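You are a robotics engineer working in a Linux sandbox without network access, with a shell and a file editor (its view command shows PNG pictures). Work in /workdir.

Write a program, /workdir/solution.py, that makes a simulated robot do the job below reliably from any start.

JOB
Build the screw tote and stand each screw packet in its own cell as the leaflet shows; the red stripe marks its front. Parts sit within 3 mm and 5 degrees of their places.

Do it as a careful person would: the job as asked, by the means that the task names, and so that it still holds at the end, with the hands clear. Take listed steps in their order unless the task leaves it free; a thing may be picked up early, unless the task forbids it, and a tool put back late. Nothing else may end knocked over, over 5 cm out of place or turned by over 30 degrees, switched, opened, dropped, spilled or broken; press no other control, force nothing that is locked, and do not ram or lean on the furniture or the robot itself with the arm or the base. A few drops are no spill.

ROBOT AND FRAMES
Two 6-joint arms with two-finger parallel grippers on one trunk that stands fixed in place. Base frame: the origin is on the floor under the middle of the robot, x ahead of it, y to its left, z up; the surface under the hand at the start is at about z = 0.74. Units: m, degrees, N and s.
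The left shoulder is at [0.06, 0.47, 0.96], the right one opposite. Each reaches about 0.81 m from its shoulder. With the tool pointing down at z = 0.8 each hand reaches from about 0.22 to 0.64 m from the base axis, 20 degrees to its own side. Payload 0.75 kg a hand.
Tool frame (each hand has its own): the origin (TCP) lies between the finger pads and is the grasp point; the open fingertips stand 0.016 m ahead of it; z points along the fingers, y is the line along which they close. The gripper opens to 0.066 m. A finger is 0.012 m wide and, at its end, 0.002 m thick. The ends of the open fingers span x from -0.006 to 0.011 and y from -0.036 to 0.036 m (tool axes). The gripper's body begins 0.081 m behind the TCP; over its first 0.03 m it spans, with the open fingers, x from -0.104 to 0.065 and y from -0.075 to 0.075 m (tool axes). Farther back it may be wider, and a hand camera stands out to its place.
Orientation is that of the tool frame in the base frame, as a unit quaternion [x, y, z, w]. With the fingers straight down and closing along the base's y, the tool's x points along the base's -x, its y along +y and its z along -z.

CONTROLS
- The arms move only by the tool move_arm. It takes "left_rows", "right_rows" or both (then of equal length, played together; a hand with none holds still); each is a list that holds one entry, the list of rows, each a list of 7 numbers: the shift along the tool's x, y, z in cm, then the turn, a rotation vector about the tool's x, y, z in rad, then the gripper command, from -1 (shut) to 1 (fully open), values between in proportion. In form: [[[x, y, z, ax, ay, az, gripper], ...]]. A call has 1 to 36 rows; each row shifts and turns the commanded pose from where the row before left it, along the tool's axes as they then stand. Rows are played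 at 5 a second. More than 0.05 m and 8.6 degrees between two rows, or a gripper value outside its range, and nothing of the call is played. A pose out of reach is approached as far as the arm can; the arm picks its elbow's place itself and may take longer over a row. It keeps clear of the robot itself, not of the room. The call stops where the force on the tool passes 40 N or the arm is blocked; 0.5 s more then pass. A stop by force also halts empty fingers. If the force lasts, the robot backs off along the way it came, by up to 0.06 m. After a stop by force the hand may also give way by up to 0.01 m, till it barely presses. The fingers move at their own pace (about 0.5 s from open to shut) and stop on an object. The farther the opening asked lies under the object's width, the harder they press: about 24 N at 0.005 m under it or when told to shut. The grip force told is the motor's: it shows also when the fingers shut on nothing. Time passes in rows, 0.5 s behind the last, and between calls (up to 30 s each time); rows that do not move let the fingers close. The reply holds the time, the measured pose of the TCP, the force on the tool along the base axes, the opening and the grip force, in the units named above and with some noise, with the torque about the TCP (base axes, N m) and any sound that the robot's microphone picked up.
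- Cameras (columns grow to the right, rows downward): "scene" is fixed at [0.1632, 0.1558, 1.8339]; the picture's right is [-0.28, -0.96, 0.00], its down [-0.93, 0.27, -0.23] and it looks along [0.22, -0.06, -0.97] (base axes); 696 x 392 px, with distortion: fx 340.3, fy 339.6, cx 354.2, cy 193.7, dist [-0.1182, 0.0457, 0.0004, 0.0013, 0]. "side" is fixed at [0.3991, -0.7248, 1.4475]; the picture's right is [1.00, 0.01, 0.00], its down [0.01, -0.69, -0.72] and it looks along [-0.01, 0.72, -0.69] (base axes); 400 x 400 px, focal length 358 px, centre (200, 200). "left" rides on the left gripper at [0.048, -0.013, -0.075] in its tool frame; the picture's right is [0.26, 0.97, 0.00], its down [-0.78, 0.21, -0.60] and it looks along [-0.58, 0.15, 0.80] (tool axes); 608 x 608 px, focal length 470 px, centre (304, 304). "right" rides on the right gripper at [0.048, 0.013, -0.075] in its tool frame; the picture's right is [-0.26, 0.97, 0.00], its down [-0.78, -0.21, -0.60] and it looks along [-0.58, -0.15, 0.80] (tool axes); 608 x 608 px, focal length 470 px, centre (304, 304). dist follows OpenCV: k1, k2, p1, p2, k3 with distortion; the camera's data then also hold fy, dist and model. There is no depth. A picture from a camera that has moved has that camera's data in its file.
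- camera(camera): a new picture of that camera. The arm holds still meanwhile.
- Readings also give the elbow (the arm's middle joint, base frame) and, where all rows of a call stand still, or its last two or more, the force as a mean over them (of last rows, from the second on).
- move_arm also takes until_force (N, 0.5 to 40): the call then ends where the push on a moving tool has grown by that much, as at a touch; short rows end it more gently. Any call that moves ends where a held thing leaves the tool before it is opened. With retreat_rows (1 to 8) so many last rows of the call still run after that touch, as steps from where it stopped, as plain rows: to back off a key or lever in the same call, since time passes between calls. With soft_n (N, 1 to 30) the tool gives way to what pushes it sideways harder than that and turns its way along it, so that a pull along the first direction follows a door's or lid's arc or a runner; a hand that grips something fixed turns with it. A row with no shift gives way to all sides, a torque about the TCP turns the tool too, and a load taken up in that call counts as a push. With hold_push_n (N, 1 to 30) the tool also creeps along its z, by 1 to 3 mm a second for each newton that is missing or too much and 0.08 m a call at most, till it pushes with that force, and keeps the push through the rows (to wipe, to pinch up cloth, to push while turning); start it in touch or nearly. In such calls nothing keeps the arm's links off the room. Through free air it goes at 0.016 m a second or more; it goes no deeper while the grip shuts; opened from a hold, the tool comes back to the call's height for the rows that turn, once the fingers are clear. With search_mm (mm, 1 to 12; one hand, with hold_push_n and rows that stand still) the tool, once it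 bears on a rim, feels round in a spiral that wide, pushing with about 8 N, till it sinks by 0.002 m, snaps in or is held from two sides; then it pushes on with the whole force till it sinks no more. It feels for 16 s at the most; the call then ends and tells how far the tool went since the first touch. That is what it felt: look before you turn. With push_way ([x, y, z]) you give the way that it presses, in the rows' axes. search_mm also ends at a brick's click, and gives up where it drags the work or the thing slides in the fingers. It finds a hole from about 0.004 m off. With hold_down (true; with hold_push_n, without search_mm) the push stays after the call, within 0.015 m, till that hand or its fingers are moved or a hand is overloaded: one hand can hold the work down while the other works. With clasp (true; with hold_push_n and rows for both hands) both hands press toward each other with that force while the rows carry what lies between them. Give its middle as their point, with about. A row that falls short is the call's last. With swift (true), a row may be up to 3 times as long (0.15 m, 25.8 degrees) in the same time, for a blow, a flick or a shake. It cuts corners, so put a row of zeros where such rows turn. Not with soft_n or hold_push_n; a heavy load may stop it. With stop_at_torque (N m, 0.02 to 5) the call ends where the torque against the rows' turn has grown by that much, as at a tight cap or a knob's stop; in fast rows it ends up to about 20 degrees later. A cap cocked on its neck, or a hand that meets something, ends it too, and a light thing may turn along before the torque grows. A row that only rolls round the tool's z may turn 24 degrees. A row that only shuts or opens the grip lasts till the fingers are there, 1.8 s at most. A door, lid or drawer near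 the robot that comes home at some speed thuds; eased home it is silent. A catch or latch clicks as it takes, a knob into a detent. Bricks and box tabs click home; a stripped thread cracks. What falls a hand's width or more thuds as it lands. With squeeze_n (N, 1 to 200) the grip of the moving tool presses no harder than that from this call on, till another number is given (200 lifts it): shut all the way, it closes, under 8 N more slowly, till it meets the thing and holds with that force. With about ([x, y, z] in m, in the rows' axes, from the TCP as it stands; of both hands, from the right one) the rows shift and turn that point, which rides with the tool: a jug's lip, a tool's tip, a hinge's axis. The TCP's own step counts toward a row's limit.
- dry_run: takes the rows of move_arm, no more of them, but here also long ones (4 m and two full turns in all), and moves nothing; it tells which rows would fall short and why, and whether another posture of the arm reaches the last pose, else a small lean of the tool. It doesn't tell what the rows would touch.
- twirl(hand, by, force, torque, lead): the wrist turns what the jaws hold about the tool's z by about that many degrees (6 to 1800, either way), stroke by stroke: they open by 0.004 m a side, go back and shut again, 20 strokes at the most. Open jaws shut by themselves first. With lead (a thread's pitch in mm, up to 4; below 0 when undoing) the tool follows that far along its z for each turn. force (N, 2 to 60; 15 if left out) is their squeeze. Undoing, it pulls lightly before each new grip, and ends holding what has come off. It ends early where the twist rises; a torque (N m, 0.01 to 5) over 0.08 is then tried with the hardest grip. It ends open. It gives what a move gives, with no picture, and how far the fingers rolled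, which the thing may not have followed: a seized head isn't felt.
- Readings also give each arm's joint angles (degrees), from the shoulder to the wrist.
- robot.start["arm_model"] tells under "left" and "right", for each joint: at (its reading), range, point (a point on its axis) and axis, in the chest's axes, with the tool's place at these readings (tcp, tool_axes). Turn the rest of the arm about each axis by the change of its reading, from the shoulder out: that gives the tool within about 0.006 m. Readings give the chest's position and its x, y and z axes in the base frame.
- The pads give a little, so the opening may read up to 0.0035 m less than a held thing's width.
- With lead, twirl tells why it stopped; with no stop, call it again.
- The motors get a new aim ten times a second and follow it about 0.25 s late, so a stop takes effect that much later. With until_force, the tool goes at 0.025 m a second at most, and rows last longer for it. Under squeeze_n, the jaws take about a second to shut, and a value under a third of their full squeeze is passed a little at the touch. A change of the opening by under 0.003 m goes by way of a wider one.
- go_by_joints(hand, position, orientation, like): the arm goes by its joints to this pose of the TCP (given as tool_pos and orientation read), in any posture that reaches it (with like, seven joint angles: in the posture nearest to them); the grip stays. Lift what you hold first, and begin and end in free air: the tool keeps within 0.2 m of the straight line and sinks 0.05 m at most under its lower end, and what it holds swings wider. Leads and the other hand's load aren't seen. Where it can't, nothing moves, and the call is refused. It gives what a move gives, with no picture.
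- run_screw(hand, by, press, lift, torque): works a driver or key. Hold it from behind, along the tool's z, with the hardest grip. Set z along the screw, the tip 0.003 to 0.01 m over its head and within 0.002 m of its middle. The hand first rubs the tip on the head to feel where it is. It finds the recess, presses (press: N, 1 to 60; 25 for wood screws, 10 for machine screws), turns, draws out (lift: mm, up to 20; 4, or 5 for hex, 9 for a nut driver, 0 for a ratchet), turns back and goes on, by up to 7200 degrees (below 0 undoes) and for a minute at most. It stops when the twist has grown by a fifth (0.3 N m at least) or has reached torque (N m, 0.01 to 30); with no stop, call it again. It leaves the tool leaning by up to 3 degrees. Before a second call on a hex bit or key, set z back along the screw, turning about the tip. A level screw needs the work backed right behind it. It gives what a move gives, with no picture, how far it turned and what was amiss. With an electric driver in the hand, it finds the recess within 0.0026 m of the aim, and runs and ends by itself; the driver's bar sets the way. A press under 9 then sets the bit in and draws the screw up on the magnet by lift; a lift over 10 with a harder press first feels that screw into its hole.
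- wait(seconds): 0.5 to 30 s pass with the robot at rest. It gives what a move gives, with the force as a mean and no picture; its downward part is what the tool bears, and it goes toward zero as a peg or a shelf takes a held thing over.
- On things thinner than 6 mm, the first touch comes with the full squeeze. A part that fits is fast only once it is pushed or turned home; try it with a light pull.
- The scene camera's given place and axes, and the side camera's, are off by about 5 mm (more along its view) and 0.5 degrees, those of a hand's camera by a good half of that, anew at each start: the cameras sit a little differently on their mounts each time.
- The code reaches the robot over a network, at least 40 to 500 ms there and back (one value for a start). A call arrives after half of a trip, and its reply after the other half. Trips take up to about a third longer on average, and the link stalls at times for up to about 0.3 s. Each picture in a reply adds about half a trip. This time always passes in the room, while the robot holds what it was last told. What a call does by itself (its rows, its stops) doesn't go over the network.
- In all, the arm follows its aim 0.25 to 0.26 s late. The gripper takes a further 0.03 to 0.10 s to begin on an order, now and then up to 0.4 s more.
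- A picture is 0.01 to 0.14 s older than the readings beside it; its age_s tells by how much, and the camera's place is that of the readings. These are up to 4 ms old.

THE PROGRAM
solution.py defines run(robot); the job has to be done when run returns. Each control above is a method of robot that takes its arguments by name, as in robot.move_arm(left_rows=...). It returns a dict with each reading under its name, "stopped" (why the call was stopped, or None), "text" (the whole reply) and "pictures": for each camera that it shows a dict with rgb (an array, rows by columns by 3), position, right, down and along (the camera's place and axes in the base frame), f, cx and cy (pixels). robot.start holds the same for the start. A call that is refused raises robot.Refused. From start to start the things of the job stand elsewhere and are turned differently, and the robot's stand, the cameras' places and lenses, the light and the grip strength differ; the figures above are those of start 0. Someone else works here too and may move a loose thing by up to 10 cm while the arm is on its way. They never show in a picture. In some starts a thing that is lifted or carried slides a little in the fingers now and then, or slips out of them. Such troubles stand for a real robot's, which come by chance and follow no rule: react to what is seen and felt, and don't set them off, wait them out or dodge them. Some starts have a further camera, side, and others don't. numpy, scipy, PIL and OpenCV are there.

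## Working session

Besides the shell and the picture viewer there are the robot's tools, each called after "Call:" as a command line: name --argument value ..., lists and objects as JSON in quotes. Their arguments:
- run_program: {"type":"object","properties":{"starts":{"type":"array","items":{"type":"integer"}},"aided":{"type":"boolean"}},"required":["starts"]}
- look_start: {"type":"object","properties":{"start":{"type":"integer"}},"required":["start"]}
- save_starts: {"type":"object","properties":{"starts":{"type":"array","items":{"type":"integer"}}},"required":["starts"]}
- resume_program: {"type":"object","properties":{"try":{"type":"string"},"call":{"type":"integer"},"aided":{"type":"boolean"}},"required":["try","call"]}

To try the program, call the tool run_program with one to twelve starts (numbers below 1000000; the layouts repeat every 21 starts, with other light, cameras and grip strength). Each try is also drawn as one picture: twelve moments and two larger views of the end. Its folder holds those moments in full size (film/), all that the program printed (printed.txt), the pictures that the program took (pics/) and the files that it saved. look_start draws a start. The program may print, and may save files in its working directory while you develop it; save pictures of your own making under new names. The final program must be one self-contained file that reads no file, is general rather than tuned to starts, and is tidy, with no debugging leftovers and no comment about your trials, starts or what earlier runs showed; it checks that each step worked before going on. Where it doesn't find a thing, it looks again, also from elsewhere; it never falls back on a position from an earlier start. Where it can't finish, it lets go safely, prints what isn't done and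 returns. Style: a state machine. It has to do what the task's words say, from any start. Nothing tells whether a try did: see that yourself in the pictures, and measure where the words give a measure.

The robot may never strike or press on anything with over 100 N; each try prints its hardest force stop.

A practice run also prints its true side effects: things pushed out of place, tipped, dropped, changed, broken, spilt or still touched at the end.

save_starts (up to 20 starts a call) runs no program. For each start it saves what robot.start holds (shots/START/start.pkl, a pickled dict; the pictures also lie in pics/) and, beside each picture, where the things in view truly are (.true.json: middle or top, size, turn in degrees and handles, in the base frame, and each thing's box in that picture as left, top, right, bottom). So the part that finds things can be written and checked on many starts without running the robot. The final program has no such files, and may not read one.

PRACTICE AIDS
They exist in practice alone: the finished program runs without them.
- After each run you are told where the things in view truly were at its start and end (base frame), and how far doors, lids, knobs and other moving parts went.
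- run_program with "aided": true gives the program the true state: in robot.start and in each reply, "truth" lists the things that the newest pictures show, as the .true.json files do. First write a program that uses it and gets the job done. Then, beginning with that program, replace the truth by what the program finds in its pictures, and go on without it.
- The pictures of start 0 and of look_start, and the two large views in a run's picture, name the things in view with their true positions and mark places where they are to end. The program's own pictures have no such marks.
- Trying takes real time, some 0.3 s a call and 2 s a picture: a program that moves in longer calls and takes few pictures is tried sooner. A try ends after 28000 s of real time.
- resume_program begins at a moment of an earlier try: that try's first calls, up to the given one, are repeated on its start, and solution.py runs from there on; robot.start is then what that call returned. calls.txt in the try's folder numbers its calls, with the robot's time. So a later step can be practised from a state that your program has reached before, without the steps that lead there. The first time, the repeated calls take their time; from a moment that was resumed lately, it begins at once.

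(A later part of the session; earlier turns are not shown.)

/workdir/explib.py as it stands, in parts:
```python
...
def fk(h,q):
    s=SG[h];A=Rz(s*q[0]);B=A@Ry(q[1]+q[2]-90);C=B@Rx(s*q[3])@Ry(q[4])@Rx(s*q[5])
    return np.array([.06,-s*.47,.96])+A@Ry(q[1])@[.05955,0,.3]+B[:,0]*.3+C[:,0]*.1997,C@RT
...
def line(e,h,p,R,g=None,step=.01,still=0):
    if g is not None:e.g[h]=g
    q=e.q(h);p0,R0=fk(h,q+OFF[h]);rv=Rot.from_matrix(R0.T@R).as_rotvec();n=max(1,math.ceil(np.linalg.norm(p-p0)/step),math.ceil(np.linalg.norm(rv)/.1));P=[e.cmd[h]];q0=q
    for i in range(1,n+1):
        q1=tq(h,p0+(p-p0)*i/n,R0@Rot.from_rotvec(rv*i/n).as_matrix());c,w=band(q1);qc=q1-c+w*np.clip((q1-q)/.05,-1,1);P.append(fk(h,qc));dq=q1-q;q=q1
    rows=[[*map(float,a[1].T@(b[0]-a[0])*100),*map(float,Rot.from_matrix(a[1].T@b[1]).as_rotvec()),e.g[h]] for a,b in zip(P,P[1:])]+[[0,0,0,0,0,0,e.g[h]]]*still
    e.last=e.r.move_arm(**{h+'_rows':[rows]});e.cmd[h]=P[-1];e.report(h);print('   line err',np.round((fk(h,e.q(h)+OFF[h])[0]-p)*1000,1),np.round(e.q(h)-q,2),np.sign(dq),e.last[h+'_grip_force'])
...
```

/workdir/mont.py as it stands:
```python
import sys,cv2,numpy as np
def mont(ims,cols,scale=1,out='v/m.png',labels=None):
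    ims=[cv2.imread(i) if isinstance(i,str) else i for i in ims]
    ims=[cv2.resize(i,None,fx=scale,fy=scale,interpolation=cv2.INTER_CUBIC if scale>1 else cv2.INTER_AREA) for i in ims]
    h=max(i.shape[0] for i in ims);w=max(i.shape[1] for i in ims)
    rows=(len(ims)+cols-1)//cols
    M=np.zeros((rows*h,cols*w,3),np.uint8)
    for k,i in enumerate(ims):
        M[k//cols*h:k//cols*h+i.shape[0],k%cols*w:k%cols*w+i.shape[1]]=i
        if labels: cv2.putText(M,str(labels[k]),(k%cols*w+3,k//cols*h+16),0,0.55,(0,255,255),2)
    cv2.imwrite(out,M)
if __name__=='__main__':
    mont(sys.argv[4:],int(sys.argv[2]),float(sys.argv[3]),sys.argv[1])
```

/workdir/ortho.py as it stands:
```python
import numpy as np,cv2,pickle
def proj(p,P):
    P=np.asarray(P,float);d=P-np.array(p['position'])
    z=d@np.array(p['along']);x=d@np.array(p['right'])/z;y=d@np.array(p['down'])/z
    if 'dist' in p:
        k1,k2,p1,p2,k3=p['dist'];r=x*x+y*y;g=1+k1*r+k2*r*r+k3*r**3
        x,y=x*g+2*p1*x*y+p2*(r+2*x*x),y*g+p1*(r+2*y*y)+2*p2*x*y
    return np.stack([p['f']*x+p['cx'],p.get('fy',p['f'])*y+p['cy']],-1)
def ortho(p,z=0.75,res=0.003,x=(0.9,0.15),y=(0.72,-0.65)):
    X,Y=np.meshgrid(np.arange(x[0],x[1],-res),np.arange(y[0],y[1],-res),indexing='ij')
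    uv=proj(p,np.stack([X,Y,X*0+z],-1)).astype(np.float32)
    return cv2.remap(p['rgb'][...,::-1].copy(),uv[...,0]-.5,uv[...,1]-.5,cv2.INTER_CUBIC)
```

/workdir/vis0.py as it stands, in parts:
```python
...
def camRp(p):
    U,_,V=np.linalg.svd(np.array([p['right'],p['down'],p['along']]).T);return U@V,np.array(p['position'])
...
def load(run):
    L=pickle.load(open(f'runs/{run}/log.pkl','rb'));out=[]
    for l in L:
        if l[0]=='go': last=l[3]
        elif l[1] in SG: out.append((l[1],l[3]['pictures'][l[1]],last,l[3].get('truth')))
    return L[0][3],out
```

View /workdir/v/m.png

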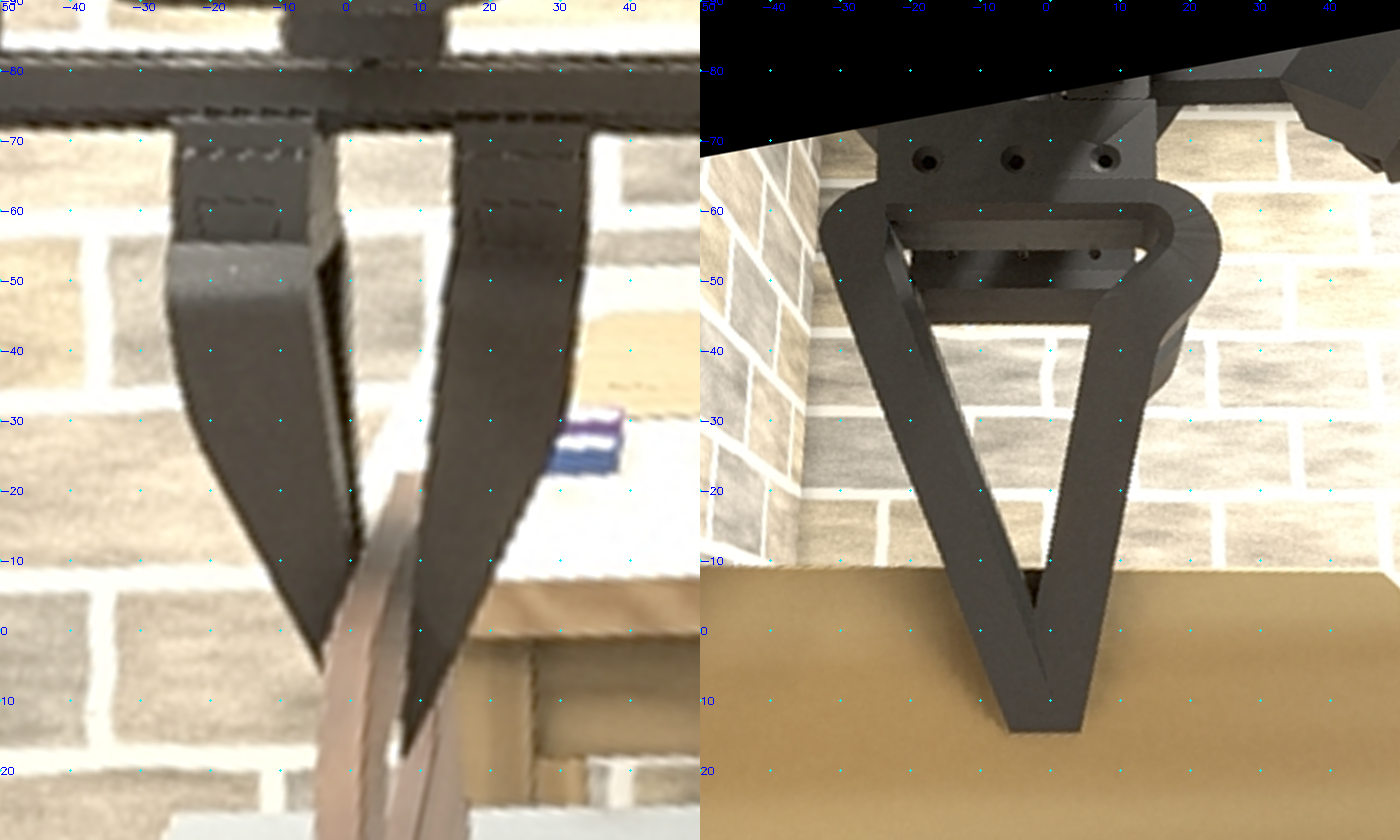

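```bash
cd /workdir
cat > t1.py <<'E'
from vis0 import *
np.set_printoptions(linewidth=200,suppress=True,precision=3)
M={'left':[],'right':[]}
for s in range(20):
    st=pickle.load(open(f'shots/{s}/start.pkl','rb'));p=st['pictures']['scene']
    print(s,np.array(p['position']),np.array(p['along']),p['rgb'].shape[:2],p['f'],[(st['pictures'][h]['f'],st['pictures'][h]['rgb'].shape[0]) for h in M],np.array(st['left_tool_pos']),np.array(st['right_tool_pos']))
    for h in M:
        R,pc=camRp(st['pictures'][h]);pt,Rt=fk(h,np.array(st[h+'_joint angles'])[[0,1,3,4,5,6]]);M[h].append(np.r_[Rt.T@(pc-st[h+'_tool_pos']),Rot.from_matrix(Rt.T@R).as_rotvec(),Rt.T@(pt-st[h+'_tool_pos'])])
for h in M: print(np.mean(M[h],0)*1000,np.std(M[h],0)*1000)
for run in('003_start0','003_start5','003_start9'):
    st,V=load(run);M={'left':[],'right':[]}
    for h,pic,rd,_ in V:
        R,pc=camRp(pic);pt,Rt=fk(h,np.array(rd[h+'_joint angles'])[[0,1,3,4,5,6]]);M[h].append(np.r_[Rt.T@(pc-rd[h+'_tool_pos']),Rot.from_matrix(Rt.T@R).as_rotvec(),Rt.T@(pt-rd[h+'_tool_pos'])])
    for h in M: print(run,np.mean(M[h],0)*1000)
print({k:v for k,v in pic.items() if k!='rgb'});print([k for k in rd])
E
python3 t1.py
cat > solution.py <<'E'
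import pickle,numpy as np
from scipy.spatial.transform import Rotation as Rot
def run(robot):
    for h,s in(('left',1),('right',-1)):
        R=Rot.from_euler('z',s*55,degrees=True)*Rot.from_quat([0,1,0,0])
        r=robot.go_by_joints(hand=h,position=[.2,s*.67,1.05],orientation=R.as_quat().tolist())
    c=robot.camera(camera='scene')
    pickle.dump((r,c),open('log.pkl','wb'))
E
```

```text
0 [0.163 0.156 1.834] [ 0.218 -0.064 -0.974] (392, 696) 340.3 [(470.3, 608), (470.3, 608)] [0.276 0.089 1.068] [ 0.273 -0.099  1.076]
1 [0.178 0.145 1.854] [ 0.192 -0.05  -0.98 ] (392, 696) 373.9 [(470.3, 608), (470.3, 608)] [0.333 0.12  1.049] [ 0.355 -0.221  1.057]
2 [0.033 0.061 2.135] [ 0.276 -0.061 -0.959] (392, 696) 481.2 [(470.3, 608), (470.3, 608)] [0.346 0.071 0.996] [ 0.43  -0.276  0.998]
3 [0.192 0.516 2.063] [ 0.205 -0.289 -0.935] (392, 696) 481.2 [(470.3, 608), (470.3, 608)] [0.438 0.269 0.996] [ 0.338 -0.105  0.992]
4 [-0.007  0.058  2.152] [ 0.274 -0.026 -0.961] (392, 696) 481.2 [(470.3, 608), (470.3, 608)] [0.333 0.122 0.989] [ 0.362 -0.209  1.021]
5 [-0.036  0.115  2.149] [ 0.295 -0.059 -0.954] (392, 696) 481.2 [(470.3, 608), (470.3, 608)] [0.339 0.104 1.028] [ 0.347 -0.232  1.083]
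6 [0.293 0.028 1.88 ] [ 0.054 -0.067 -0.996] (392, 696) 379.0 [(470.3, 608), (470.3, 608)] [0.346 0.079 1.041] [ 0.387 -0.286  1.031]
7 [-0.082  0.085  2.094] [ 0.363 -0.101 -0.926] (392, 696) 460.3 [(470.3, 608), (470.3, 608)] [0.284 0.063 1.053] [ 0.358 -0.295  0.987]
8 [ 0.275 -0.3    1.798] [ 0.14   0.246 -0.959] (392, 696) 351.0 [(470.3, 608), (470.3, 608)] [0.333 0.119 0.989] [ 0.36  -0.213  0.987]
9 [0.231 0.083 2.264] [ 0.148 -0.021 -0.989] (392, 696) 467.4 [(470.3, 608), (470.3, 608)] [0.333 0.12  0.982] [ 0.397 -0.222  0.988]
10 [0.278 0.146 1.855] [ 0.136  0.021 -0.99 ] (392, 696) 342.8 [(470.3, 608), (470.3, 608)] [0.438 0.245 0.975] [ 0.337 -0.108  0.991]
11 [-0.086 -0.081  2.129] [ 0.372  0.159 -0.914] (392, 696) 481.2 [(470.3, 608), (470.3, 608)] [0.379 0.248 1.07 ] [ 0.347 -0.065  0.988]
12 [-0.003 -0.196  1.852] [ 0.291  0.191 -0.937] (392, 696) 416.2 [(470.3, 608), (470.3, 608)] [0.35  0.051 0.995] [ 0.465 -0.333  0.994]
13 [ 0.068 -0.058  1.857] [ 0.336  0.118 -0.934] (392, 696) 442.9 [(470.3, 608), (470.3, 608)] [0.348 0.063 0.984] [ 0.437 -0.305  1.032]
14 [-0.009  0.363  2.163] [ 0.295 -0.24  -0.925] (392, 696) 481.2 [(470.3, 608), (470.3, 608)] [0.352 0.041 1.011] [ 0.434 -0.295  1.004]
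15 [0.262 0.186 1.923] [ 0.172 -0.094 -0.981] (392, 696) 386.9 [(470.3, 608), (470.3, 608)] [0.392 0.146 0.955] [ 0.368 -0.198  0.988]
16 [0.216 0.08  1.857] [ 0.154 -0.025 -0.988] (392, 696) 332.0 [(470.3, 608), (470.3, 608)] [0.318 0.155 1.042] [ 0.387 -0.158  0.975]
17 [0.144 0.215 2.164] [ 0.215 -0.12  -0.969] (392, 696) 476.6 [(470.3, 608), (470.3, 608)] [0.279 0.08  1.055] [ 0.359 -0.215  1.036]
18 [0.135 0.111 2.192] [ 0.193 -0.009 -0.981] (392, 696) 481.2 [(470.3, 608), (470.3, 608)] [0.409 0.296 1.038] [ 0.342 -0.089  0.976]
19 [ 0.073 -0.036  2.121] [ 0.273  0.051 -0.961] (392, 696) 481.2 [(470.3, 608), (470.3, 608)] [0.333 0.12  1.042] [ 0.364 -0.206  1.046]
[  48.292  -12.761  -74.357 -544.28  -419.241 1262.951    0.079   -0.033    0.154] [0.429 0.512 0.185 0.997 1.501 1.274 0.166 0.224 0.301]
[  48.254   12.773  -74.723 -449.302 -583.157 1759.746    0.18    -0.057    0.086] [0.244 0.238 0.262 1.569 1.505 1.236 0.224 0.265 0.295]
003_start0 [  48.137  -12.48   -74.392 -545.309 -419.176 1262.679    0.159   -0.098   -0.146]
003_start0 [  48.452   12.861  -75.024 -449.447 -583.219 1759.972    0.243   -0.116   -0.011]
003_start5 [  48.274  -13.111  -74.599 -544.516 -417.768 1265.274    0.064   -0.017   -0.122]
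003_start5 [  48.393   12.758  -74.744 -448.772 -582.232 1760.916    0.112    0.108   -0.168]
003_start9 [  48.391  -12.606  -74.186 -543.994 -418.943 1262.789    0.054   -0.074   -0.118]
003_start9 [  48.413   12.884  -74.863 -449.06  -583.6   1759.542    0.1      0.051    0.047]
{'position': array([ 0.552, -0.035,  0.983]), 'right': array([ 0.679, -0.714, -0.173]), 'down': array([-0.73 , -0.682, -0.052]), 'along': array([-0.08 ,  0.162, -0.984]), 'f': 470.3, 'cx': 304.0, 'cy': 304.0, 'age_s': 0.115}
['stopped', 'text', 'time_s', 'left_tool_pos', 'left_orientation', 'left_wrist_force', 'left_mean force', 'left_ft_torque', 'left_width', 'left_grip_force', 'left_joint angles', 'left_elbow', 'right_tool_pos', 'right_orientation', 'right_wrist_force', 'right_mean force', 'right_ft_torque', 'right_width', 'right_grip_force', 'right_joint angles', 'right_elbow', "right joints allow a turn about the tool's z of", 'chest position', 'chest axes', 'truth', 'pictures']
```

Call:
run_program --starts '[21,22,24]' --aided true

```text
start 21: the program ran to its end; ended at 6 s after 3 calls; force stops 0; side effects: none; picture: runs/008_start21/film.png
truly, at the start (base frame, m): tote floor middle [0.514, 0.067, 0.749], turned -91.0 degrees; grooved corner post middle [0.297, 0.346, 0.778], turned -127.0 degrees; grooved corner post middle [0.374, -0.128, 0.778], turned -45.0 degrees; grooved corner post middle [0.506, -0.138, 0.778], turned -160.0 degrees; grooved corner post middle [0.446, -0.192, 0.778], turned -165.0 degrees; long side board middle [0.378, 0.306, 0.77], turned -62.0 degrees; short end board middle [0.449, 0.343, 0.77], turned -62.0 degrees; notched divider middle [0.519, 0.381, 0.774], turned -62.0 degrees; cap rail middle [0.264, 0.212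, 0.748], turned -92.0 degrees; long side board middle [0.413, 0.324, 0.77], turned -62.0 degrees; short end board middle [0.484, 0.362, 0.77], turned -62.0 degrees; notched divider middle [0.555, 0.399, 0.774], turned -62.0 degrees; cap rail middle [0.28, -0.015, 0.748], turned -99.0 degrees; handle board middle [0.59, 0.418, 0.806], turned -62.0 degrees; red screw packet middle [0.603, -0.125, 0.773], turned -74.0 degrees; yellow screw packet middle [0.409, -0.382, 0.773], turned 177.0 degrees
truly, at the end (base frame, m): tote floor middle [0.514, 0.067, 0.749], turned -91.0 degrees; grooved corner post middle [0.297, 0.346, 0.778], turned -127.0 degrees; grooved corner post middle [0.374, -0.128, 0.778], turned -45.0 degrees; grooved corner post middle [0.506, -0.138, 0.778], turned -160.0 degrees; grooved corner post middle [0.446, -0.192, 0.778], turned -165.0 degrees; long side board middle [0.378, 0.306, 0.77], turned -62.0 degrees; short end board middle [0.449, 0.343, 0.77], turned -62.0 degrees; notched divider middle [0.519, 0.381, 0.774], turned -62.0 degrees; cap rail middle [0.264, 0.212, 0.748], turned -92.0 degrees; long side board middle [0.413, 0.324, 0.77], turned -62.0 degrees; short end board middle [0.484, 0.362, 0.77], turned -62.0 degrees; notched divider middle [0.555, 0.399, 0.774], turned -62.0 degrees; cap rail middle [0.28, -0.015, 0.748], turned -99.0 degrees; handle board middle [0.59, 0.418, 0.806], turned -62.0 degrees; red screw packet middle [0.603, -0.125, 0.773], turned -74.0 degrees; yellow screw packet middle [0.409, -0.382, 0.773], turned 177.0 degrees

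start 22: the program ran to its end; ended at 6 s after 3 calls; force stops 0; side effects: none; picture: runs/008_start22/film.png
truly, at the start (base frame, m): tote floor middle [0.491, 0.053, 0.749], turned -84.0 degrees; grooved corner post middle [0.43, 0.304, 0.778], turned 85.0 degrees; grooved corner post middle [0.35, 0.122, 0.784], turned -91.0 degrees; grooved corner post middle [0.567, -0.152, 0.778], turned 63.0 degrees; grooved corner post middle [0.396, -0.174, 0.778], turned 82.0 degrees; long side board middle [0.318, 0.406, 0.77], turned -85.0 degrees; short end board middle [0.398, 0.412, 0.77], turned -85.0 degrees; notched divider middle [0.478, 0.418, 0.774], turned -85.0 degrees; cap rail middle [0.261, 0.166, 0.748], turned -92.0 degrees; long side board middle [0.358, 0.409, 0.77], turned -85.0 degrees; short end board middle [0.438, 0.415, 0.77], turned -85.0 degrees; notched divider middle [0.518, 0.421, 0.774], turned -85.0 degrees; cap rail middle [0.297, -0.08, 0.748], turned 31.0 degrees; handle board middle [0.557, 0.425, 0.806], turned -85.0 degrees; red screw packet middle [0.628, -0.131, 0.773], turned 62.0 degrees; yellow screw packet middle [0.488, -0.131, 0.773], turned -52.0 degrees
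truly, at the end (base frame, m): tote floor middle [0.491, 0.053, 0.749], turned -84.0 degrees; grooved corner post middle [0.43, 0.304, 0.778], turned 85.0 degrees; grooved corner post middle [0.35, 0.122, 0.784], turned -91.0 degrees; grooved corner post middle [0.567, -0.152, 0.778], turned 63.0 degrees; grooved corner post middle [0.396, -0.174, 0.778], turned 82.0 degrees; long side board middle [0.318, 0.406, 0.77], turned -85.0 degrees; short end board middle [0.398, 0.412, 0.77], turned -85.0 degrees; notched divider middle [0.478, 0.418, 0.774], turned -85.0 degrees; cap rail middle [0.261, 0.166, 0.748], turned -92.0 degrees; long side board middle [0.358, 0.409, 0.77], turned -85.0 degrees; short end board middle [0.438, 0.415, 0.77], turned -85.0 degrees; notched divider middle [0.518, 0.421, 0.774], turned -85.0 degrees; cap rail middle [0.297, -0.08, 0.748], turned 31.0 degrees; handle board middle [0.557, 0.425, 0.806], turned -85.0 degrees; red screw packet middle [0.628, -0.131, 0.773], turned 62.0 degrees; yellow screw packet middle [0.488, -0.131, 0.773], turned -52.0 degrees

start 24: the program ran to its end; ended at 7 s after 3 calls; force stops 0; side effects: none; picture: runs/008_start24/film.png
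truly, at the start (base frame, m): tote floor middle [0.593, 0.099, 0.749], turned -90.0 degrees; grooved corner post middle [0.713, 0.279, 0.778], turned -13.0 degrees; grooved corner post middle [0.368, 0.326, 0.778], turned 57.0 degrees; grooved corner post middle [0.542, 0.285, 0.778], turned -36.0 degrees; grooved corner post middle [0.454, 0.26, 0.778], turned 174.0 degrees; long side board middle [0.42, 0.408, 0.77], turned -96.0 degrees; short end board middle [0.5, 0.399, 0.77], turned -96.0 degrees; notched divider middle [0.579, 0.391, 0.774], turned -96.0 degrees; cap rail middle [0.363, 0.187, 0.748], turned -70.0 degrees; long side board middle [0.46, 0.404, 0.77], turned -96.0 degrees; short end board middle [0.539, 0.395, 0.77], turned -96.0 degrees; notched divider middle [0.619, 0.386, 0.774], turned -96.0 degrees; cap rail middle [0.399, -0.042, 0.748], turned -88.0 degrees; handle board middle [0.659, 0.382, 0.806], turned -96.0 degrees; red screw packet middle [0.414, -0.186, 0.773], turned 173.0 degrees; yellow screw packet middle [0.502, -0.168, 0.773], turned 12.0 degrees
truly, at the end (base frame, m): tote floor middle [0.593, 0.099, 0.749], turned -90.0 degrees; grooved corner post middle [0.713, 0.279, 0.778], turned -13.0 degrees; grooved corner post middle [0.368, 0.326, 0.778], turned 57.0 degrees; grooved corner post middle [0.542, 0.285, 0.778], turned -36.0 degrees; grooved corner post middle [0.454, 0.26, 0.778], turned 174.0 degrees; long side board middle [0.42, 0.408, 0.77], turned -96.0 degrees; short end board middle [0.5, 0.399, 0.77], turned -96.0 degrees; notched divider middle [0.579, 0.391, 0.774], turned -96.0 degrees; cap rail middle [0.363, 0.187, 0.748], turned -70.0 degrees; long side board middle [0.46, 0.404, 0.77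], turned -96.0 degrees; short end board middle [0.539, 0.395, 0.77], turned -96.0 degrees; notched divider middle [0.619, 0.386, 0.774], turned -96.0 degrees; cap rail middle [0.399, -0.042, 0.748], turned -88.0 degrees; handle board middle [0.659, 0.382, 0.806], turned -96.0 degrees; red screw packet middle [0.414, -0.186, 0.773], turned 173.0 degrees; yellow screw packet middle [0.502, -0.168, 0.773], turned 12.0 degrees
```

```bash
cd /workdir && python3 mont.py v/m.png 2 1 runs/008_start2{1,2,4}/pics/003_scene.png runs/003_start5/pics/086_scene.png; ls runs/008_start21/pics; cat runs/008_start21/pics/000_left.json
```

```text
000_left.json
000_left.png
000_right.json
000_right.png
000_scene.json
000_scene.png
000_side.json
000_side.png
004_scene.json
004_scene.png
{"position": [0.3283, 0.1689, 1.083], "right": [-0.2552, 0.9668, 0.0081], "down": [0.7802, 0.2009, 0.5924], "along": [0.5712, 0.1576, -0.8056], "f": 470.3, "cx": 304.0, "cy": 304.0, "age_s": 0.036}[ WARN:0@0.009] global loadsave.cpp:275 findDecoder imread_('runs/008_start21/pics/003_scene.png'): can't open/read file: check file path/integrity
[ WARN:0@0.009] global loadsave.cpp:275 findDecoder imread_('runs/008_start22/pics/003_scene.png'): can't open/read file: check file path/integrity
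[ WARN:0@0.009] global loadsave.cpp:275 findDecoder imread_('runs/008_start24/pics/003_scene.png'): can't open/read file: check file path/integrity
[ WARN:0@0.009] global loadsave.cpp:275 findDecoder imread_('runs/003_start5/pics/086_scene.png'): can't open/read file: check file path/integrity
Traceback (most recent call last):
  File "/workdir/mont.py", line 13, in <module>
    mont(sys.argv[4:],int(sys.argv[2]),float(sys.argv[3]),sys.argv[1])
    ~~~~^^^^^^^^^^^^^^^^^^^^^^^^^^^^^^^^^^^^^^^^^^^^^^^^^^^^^^^^^^^^^^
  File "/workdir/mont.py", line 4, in mont
    ims=[cv2.resize(i,None,fx=scale,fy=scale,interpolation=cv2.INTER_CUBIC if scale>1 else cv2.INTER_AREA) for i in ims]
         ~~~~~~~~~~^^^^^^^^^^^^^^^^^^^^^^^^^^^^^^^^^^^^^^^^^^^^^^^^^^^^^^^^^^^^^^^^^^^^^^^^^^^^^^^^^^^^^^^
cv2.error: OpenCV(4.12.0) /io/opencv/modules/imgproc/src/resize.cpp:4208: error: (-215:Assertion failed) !ssize.empty() in function 'resize'
```

View /workdir/v/m.png

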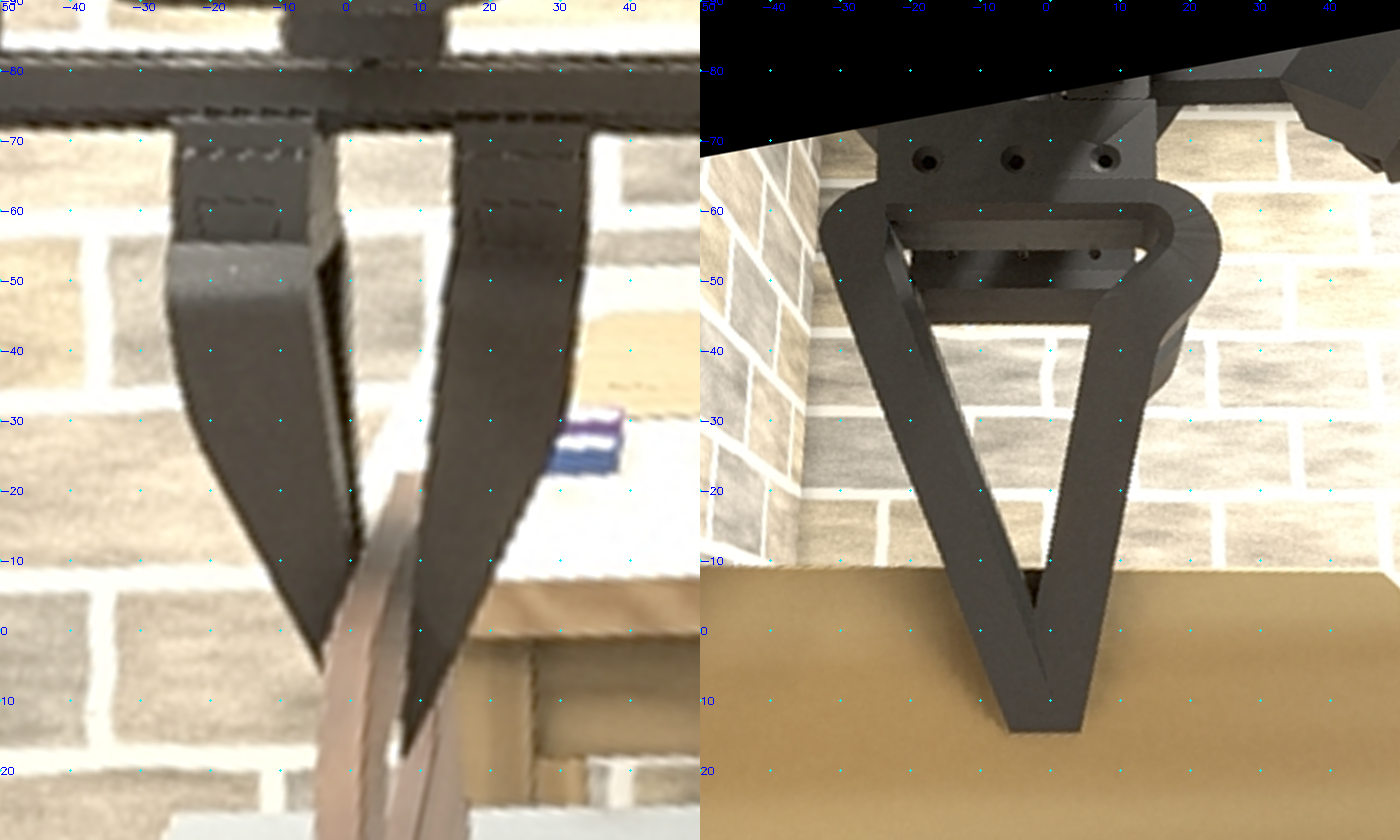

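```bash
cd /workdir && python3 mont.py v/m.png 2 1 runs/008_start2{1,2,4}/pics/004_scene.png $(ls runs/003_start5/pics/*_scene.png | tail -1)
```

```text
(no output)
```

View /workdir/v/m.png

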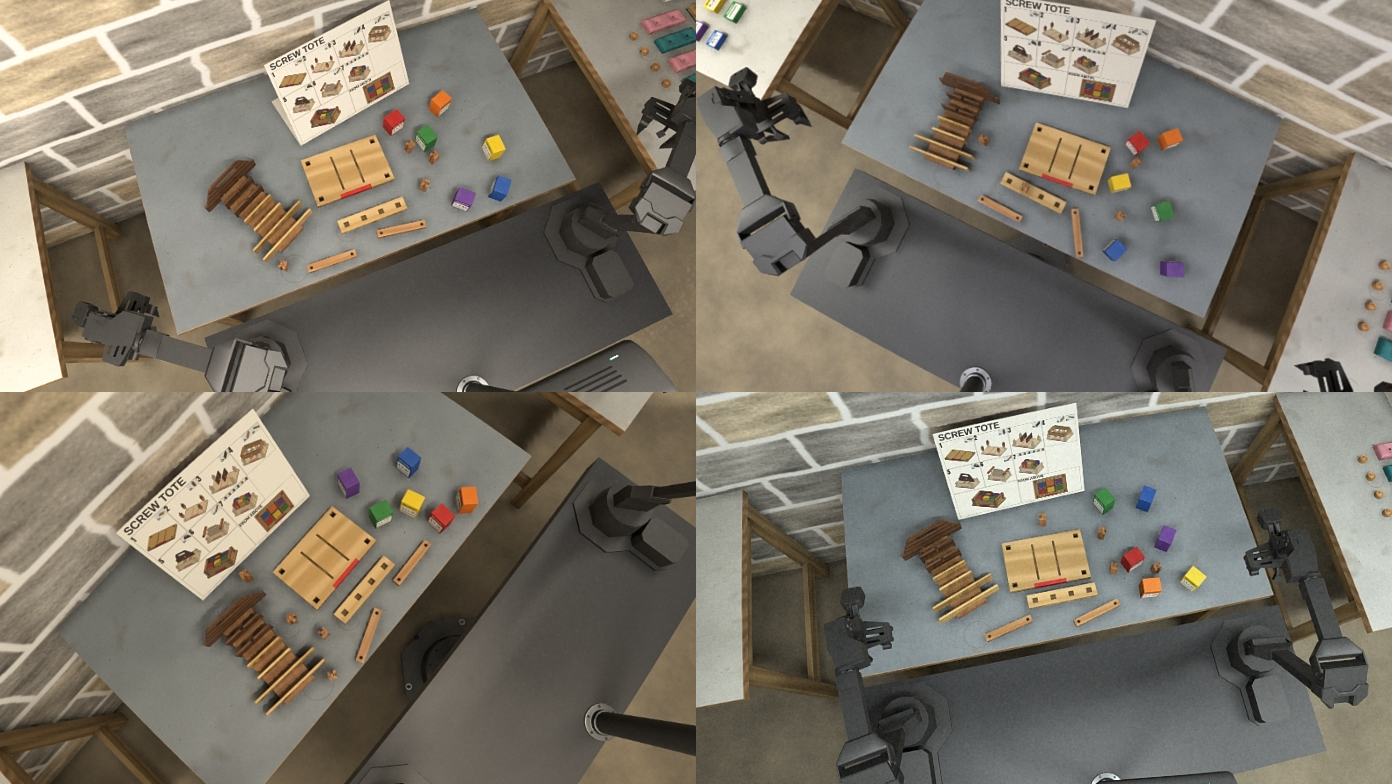

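```bash
cd /workdir && python3 cal3.py | grep -A1 '+len' | grep off | cut -c1-230; cat > t1.py <<'E'
import pickle,json,numpy as np,cv2
from ortho import *;from mont import mont
np.set_printoptions(linewidth=200,suppress=True,precision=2)
H=np.zeros((2,256,360));C=np.zeros((2,256,360,3))
def acc(k,im):
    im=cv2.GaussianBlur(im.astype(np.float32),(0,0),.6);hsv=cv2.cvtColor(im/255,cv2.COLOR_RGB2HSV);g=(hsv[...,1]<.3);v=hsv[...,2];g&=v>.6*np.percentile(v[g],70);t=np.median(im[g],0)
    w=im/t*np.float32([.47,.5,.515]);hsv=cv2.cvtColor(w,cv2.COLOR_RGB2HSV);gr=cv2.morphologyEx(w,cv2.MORPH_GRADIENT,np.ones((3,3))).max(2)/w.max(2)<.25
    h=((hsv[...,0]+30)%360).astype(int)[gr];s=(hsv[...,1]*255).astype(int)[gr];np.add.at(H[k],(s,h),1);np.add.at(C[k],(s,h),w[gr]);return t
for s in range(20):
    st=pickle.load(open(f'shots/{s}/start.pkl','rb'));o=ortho(st['pictures']['scene'],res=.003,x=(.72,.27),y=(.55,-.45))[...,::-1]
    print(s,acc(0,o),acc(1,st['pictures']['left']['rgb'][:300]),acc(1,st['pictures']['right']['rgb'][:300]),end=' | ')
ims=[]
for k in(0,1):
    a=np.clip(np.log1p(H[k])/np.log(60 if k==0 else 2000),0,1)[...,None];im=cv2.resize((np.clip(C[k]/(H[k][...,None]+1e-9),0,1)[...,::-1]*a*255+255*(1-a)).astype(np.uint8),None,fx=4,fy=1.5,interpolation=0)
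    for h in range(-30,330,10): cv2.putText(im,str(h),((h+30)*4,10),0,.35,(0,0,0));cv2.line(im,((h+30)*4,0),((h+30)*4,384),(200,200,200))
    for s in range(1,10): cv2.putText(im,str(s/10),(0,int(s*38.4)),0,.35,(0,0,0))
    ims.append(im)
mont(ims,1)
E
python3 t1.py
```

```text
    off [-0.17  0.1  -0.14  1.94  1.93 -4.21] cam [-2.66  1.15  1.   -0.14  0.02  0.1 ] grav [ 0.   -0.    0.06 -0.2  -0.25 -1.99] lash [ 0.01 -0.01  0.01  0.03  0.01  0.01] base [11.21  6.86  2.34  0.1  -0.36]
    off [-0.5   0.4  -0.14  0.2   1.34 -0.1 ] cam [ 0.3   3.2  -3.84  0.01 -0.02 -0.08] grav [ 0.   -0.   -0.08 -0.11  0.02  0.08] lash [ 0.   -0.01 -0.    0.01  0.01  0.03] base [ 0.37  2.62 -0.4  -0.5  -0.95]
    off [-0.6  -0.16  0.22  0.1  -0.58 -2.65] cam [-2.41  0.18  4.91 -0.02  0.07  0.12] grav [ 0.    0.   -0.01  0.03  0.09 -0.98] lash [ 0.    0.   -0.01  0.01  0.    0.01] base [-6.35 -4.68 -0.05  0.18  0.28]
    off [ 1.92  0.6  -0.16 -4.3  -0.21  2.35] cam [-2.23 -0.26  1.24  0.03 -0.    0.04] grav [ 0.   -0.02 -0.15 -0.32 -0.22 -0.33] lash [-0.01  0.   -0.    0.01 -0.   -0.  ] base [ 0.46 -2.62 -3.39 -1.78 -0.56]
    off [ 0.59  0.17 -0.71 -0.78  0.8   2.26] cam [ 3.77 -1.36 -3.48 -0.15  0.03 -0.02] grav [ 0.   -0.02  0.1   0.12 -0.16  0.03] lash [ 0.    0.   -0.01 -0.01 -0.03  0.02] base [ 2.07  2.55 -0.01 -0.57  0.83]
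    off [-0.95  0.13 -0.17  1.65 -1.38 -0.03] cam [-1.46 -0.47  0.23  0.03 -0.04 -0.03] grav [ 0.    0.   -0.05  0.06 -0.12 -0.07] lash [ 0.01  0.   -0.    0.   -0.01  0.01] base [-9.25  2.1   0.01 -0.16 -0.16]
0 [135.99 137.31 129.32] [146.91 151.62 146.76] [166.73 168.62 161.38] | 1 [130.23 123.95 116.14] [142.92 144.49 140.5 ] [124.23 126.46 124.99] | 2 [121.14 123.31 123.06] [117.87 118.92 118.43] [146.39 147.48 144.12] | 3 [119.64 116.26 111.39] [107.69 104.67 100.28] [130.55 131.8  127.46] | 4 [133.7  128.04 128.3 ] [139.66 140.74 138.46] [149.82 146.91 144.16] | 5 [113.35 121.09 121.43] [125.27 126.69 124.88] [130.79 139.85 142.5 ] | 6 [116.03 108.36 104.73] [ 94.03  99.07 102.93] [114.55 116.47 118.37] | 7 [109.8  115.03 112.91] [119.86 124.08 118.28] [109.03 116.79 115.2 ] | 8 [136.66 134.01 135.1 ] [153.17 151.74 151.37] [144.63 150.78 157.2 ] | 9 [106.23 109.12 108.04] [117.67 118.09 116.11] [127.3  123.44 120.86] | 10 [104.66 106.71 105.58] [118.06 120.97 121.64] [130.97 136.96 137.76] | 11 [101.56 109.38 113.14] [109.4  120.22 127.39] [150.15 160.2  166.86] | 12 [113.11 115.29 115.7 ] [119.66 129.77 135.8 ] [140.69 136.54 134.69] | 13 [101.87 102.19  95.68] [145.96 149.17 142.43] [104.22 106.24 102.  ] | 14 [111.14 116.23 119.01] [104.35 107.86 111.57] [122.78 121.83 124.77] | 15 [114.52 117.4  120.25] [109.58 105.89 104.95] [117.51 122.69 128.36] | 16 [101.49 105.8  111.73] [122.61 128.69 137.16] [126.66 139.01 151.58] | 17 [113.   113.64 112.43] [116.63 125.38 129.14] [114.15 109.67 106.88] | 18 [57.14 58.72 58.28] [102.74 104.95 105.16] [116.98 114.83 111.25] | 19 [104.17 102.81  97.22] [120.77 116.42 109.65] [138.87 138.84 134.72] | 
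```

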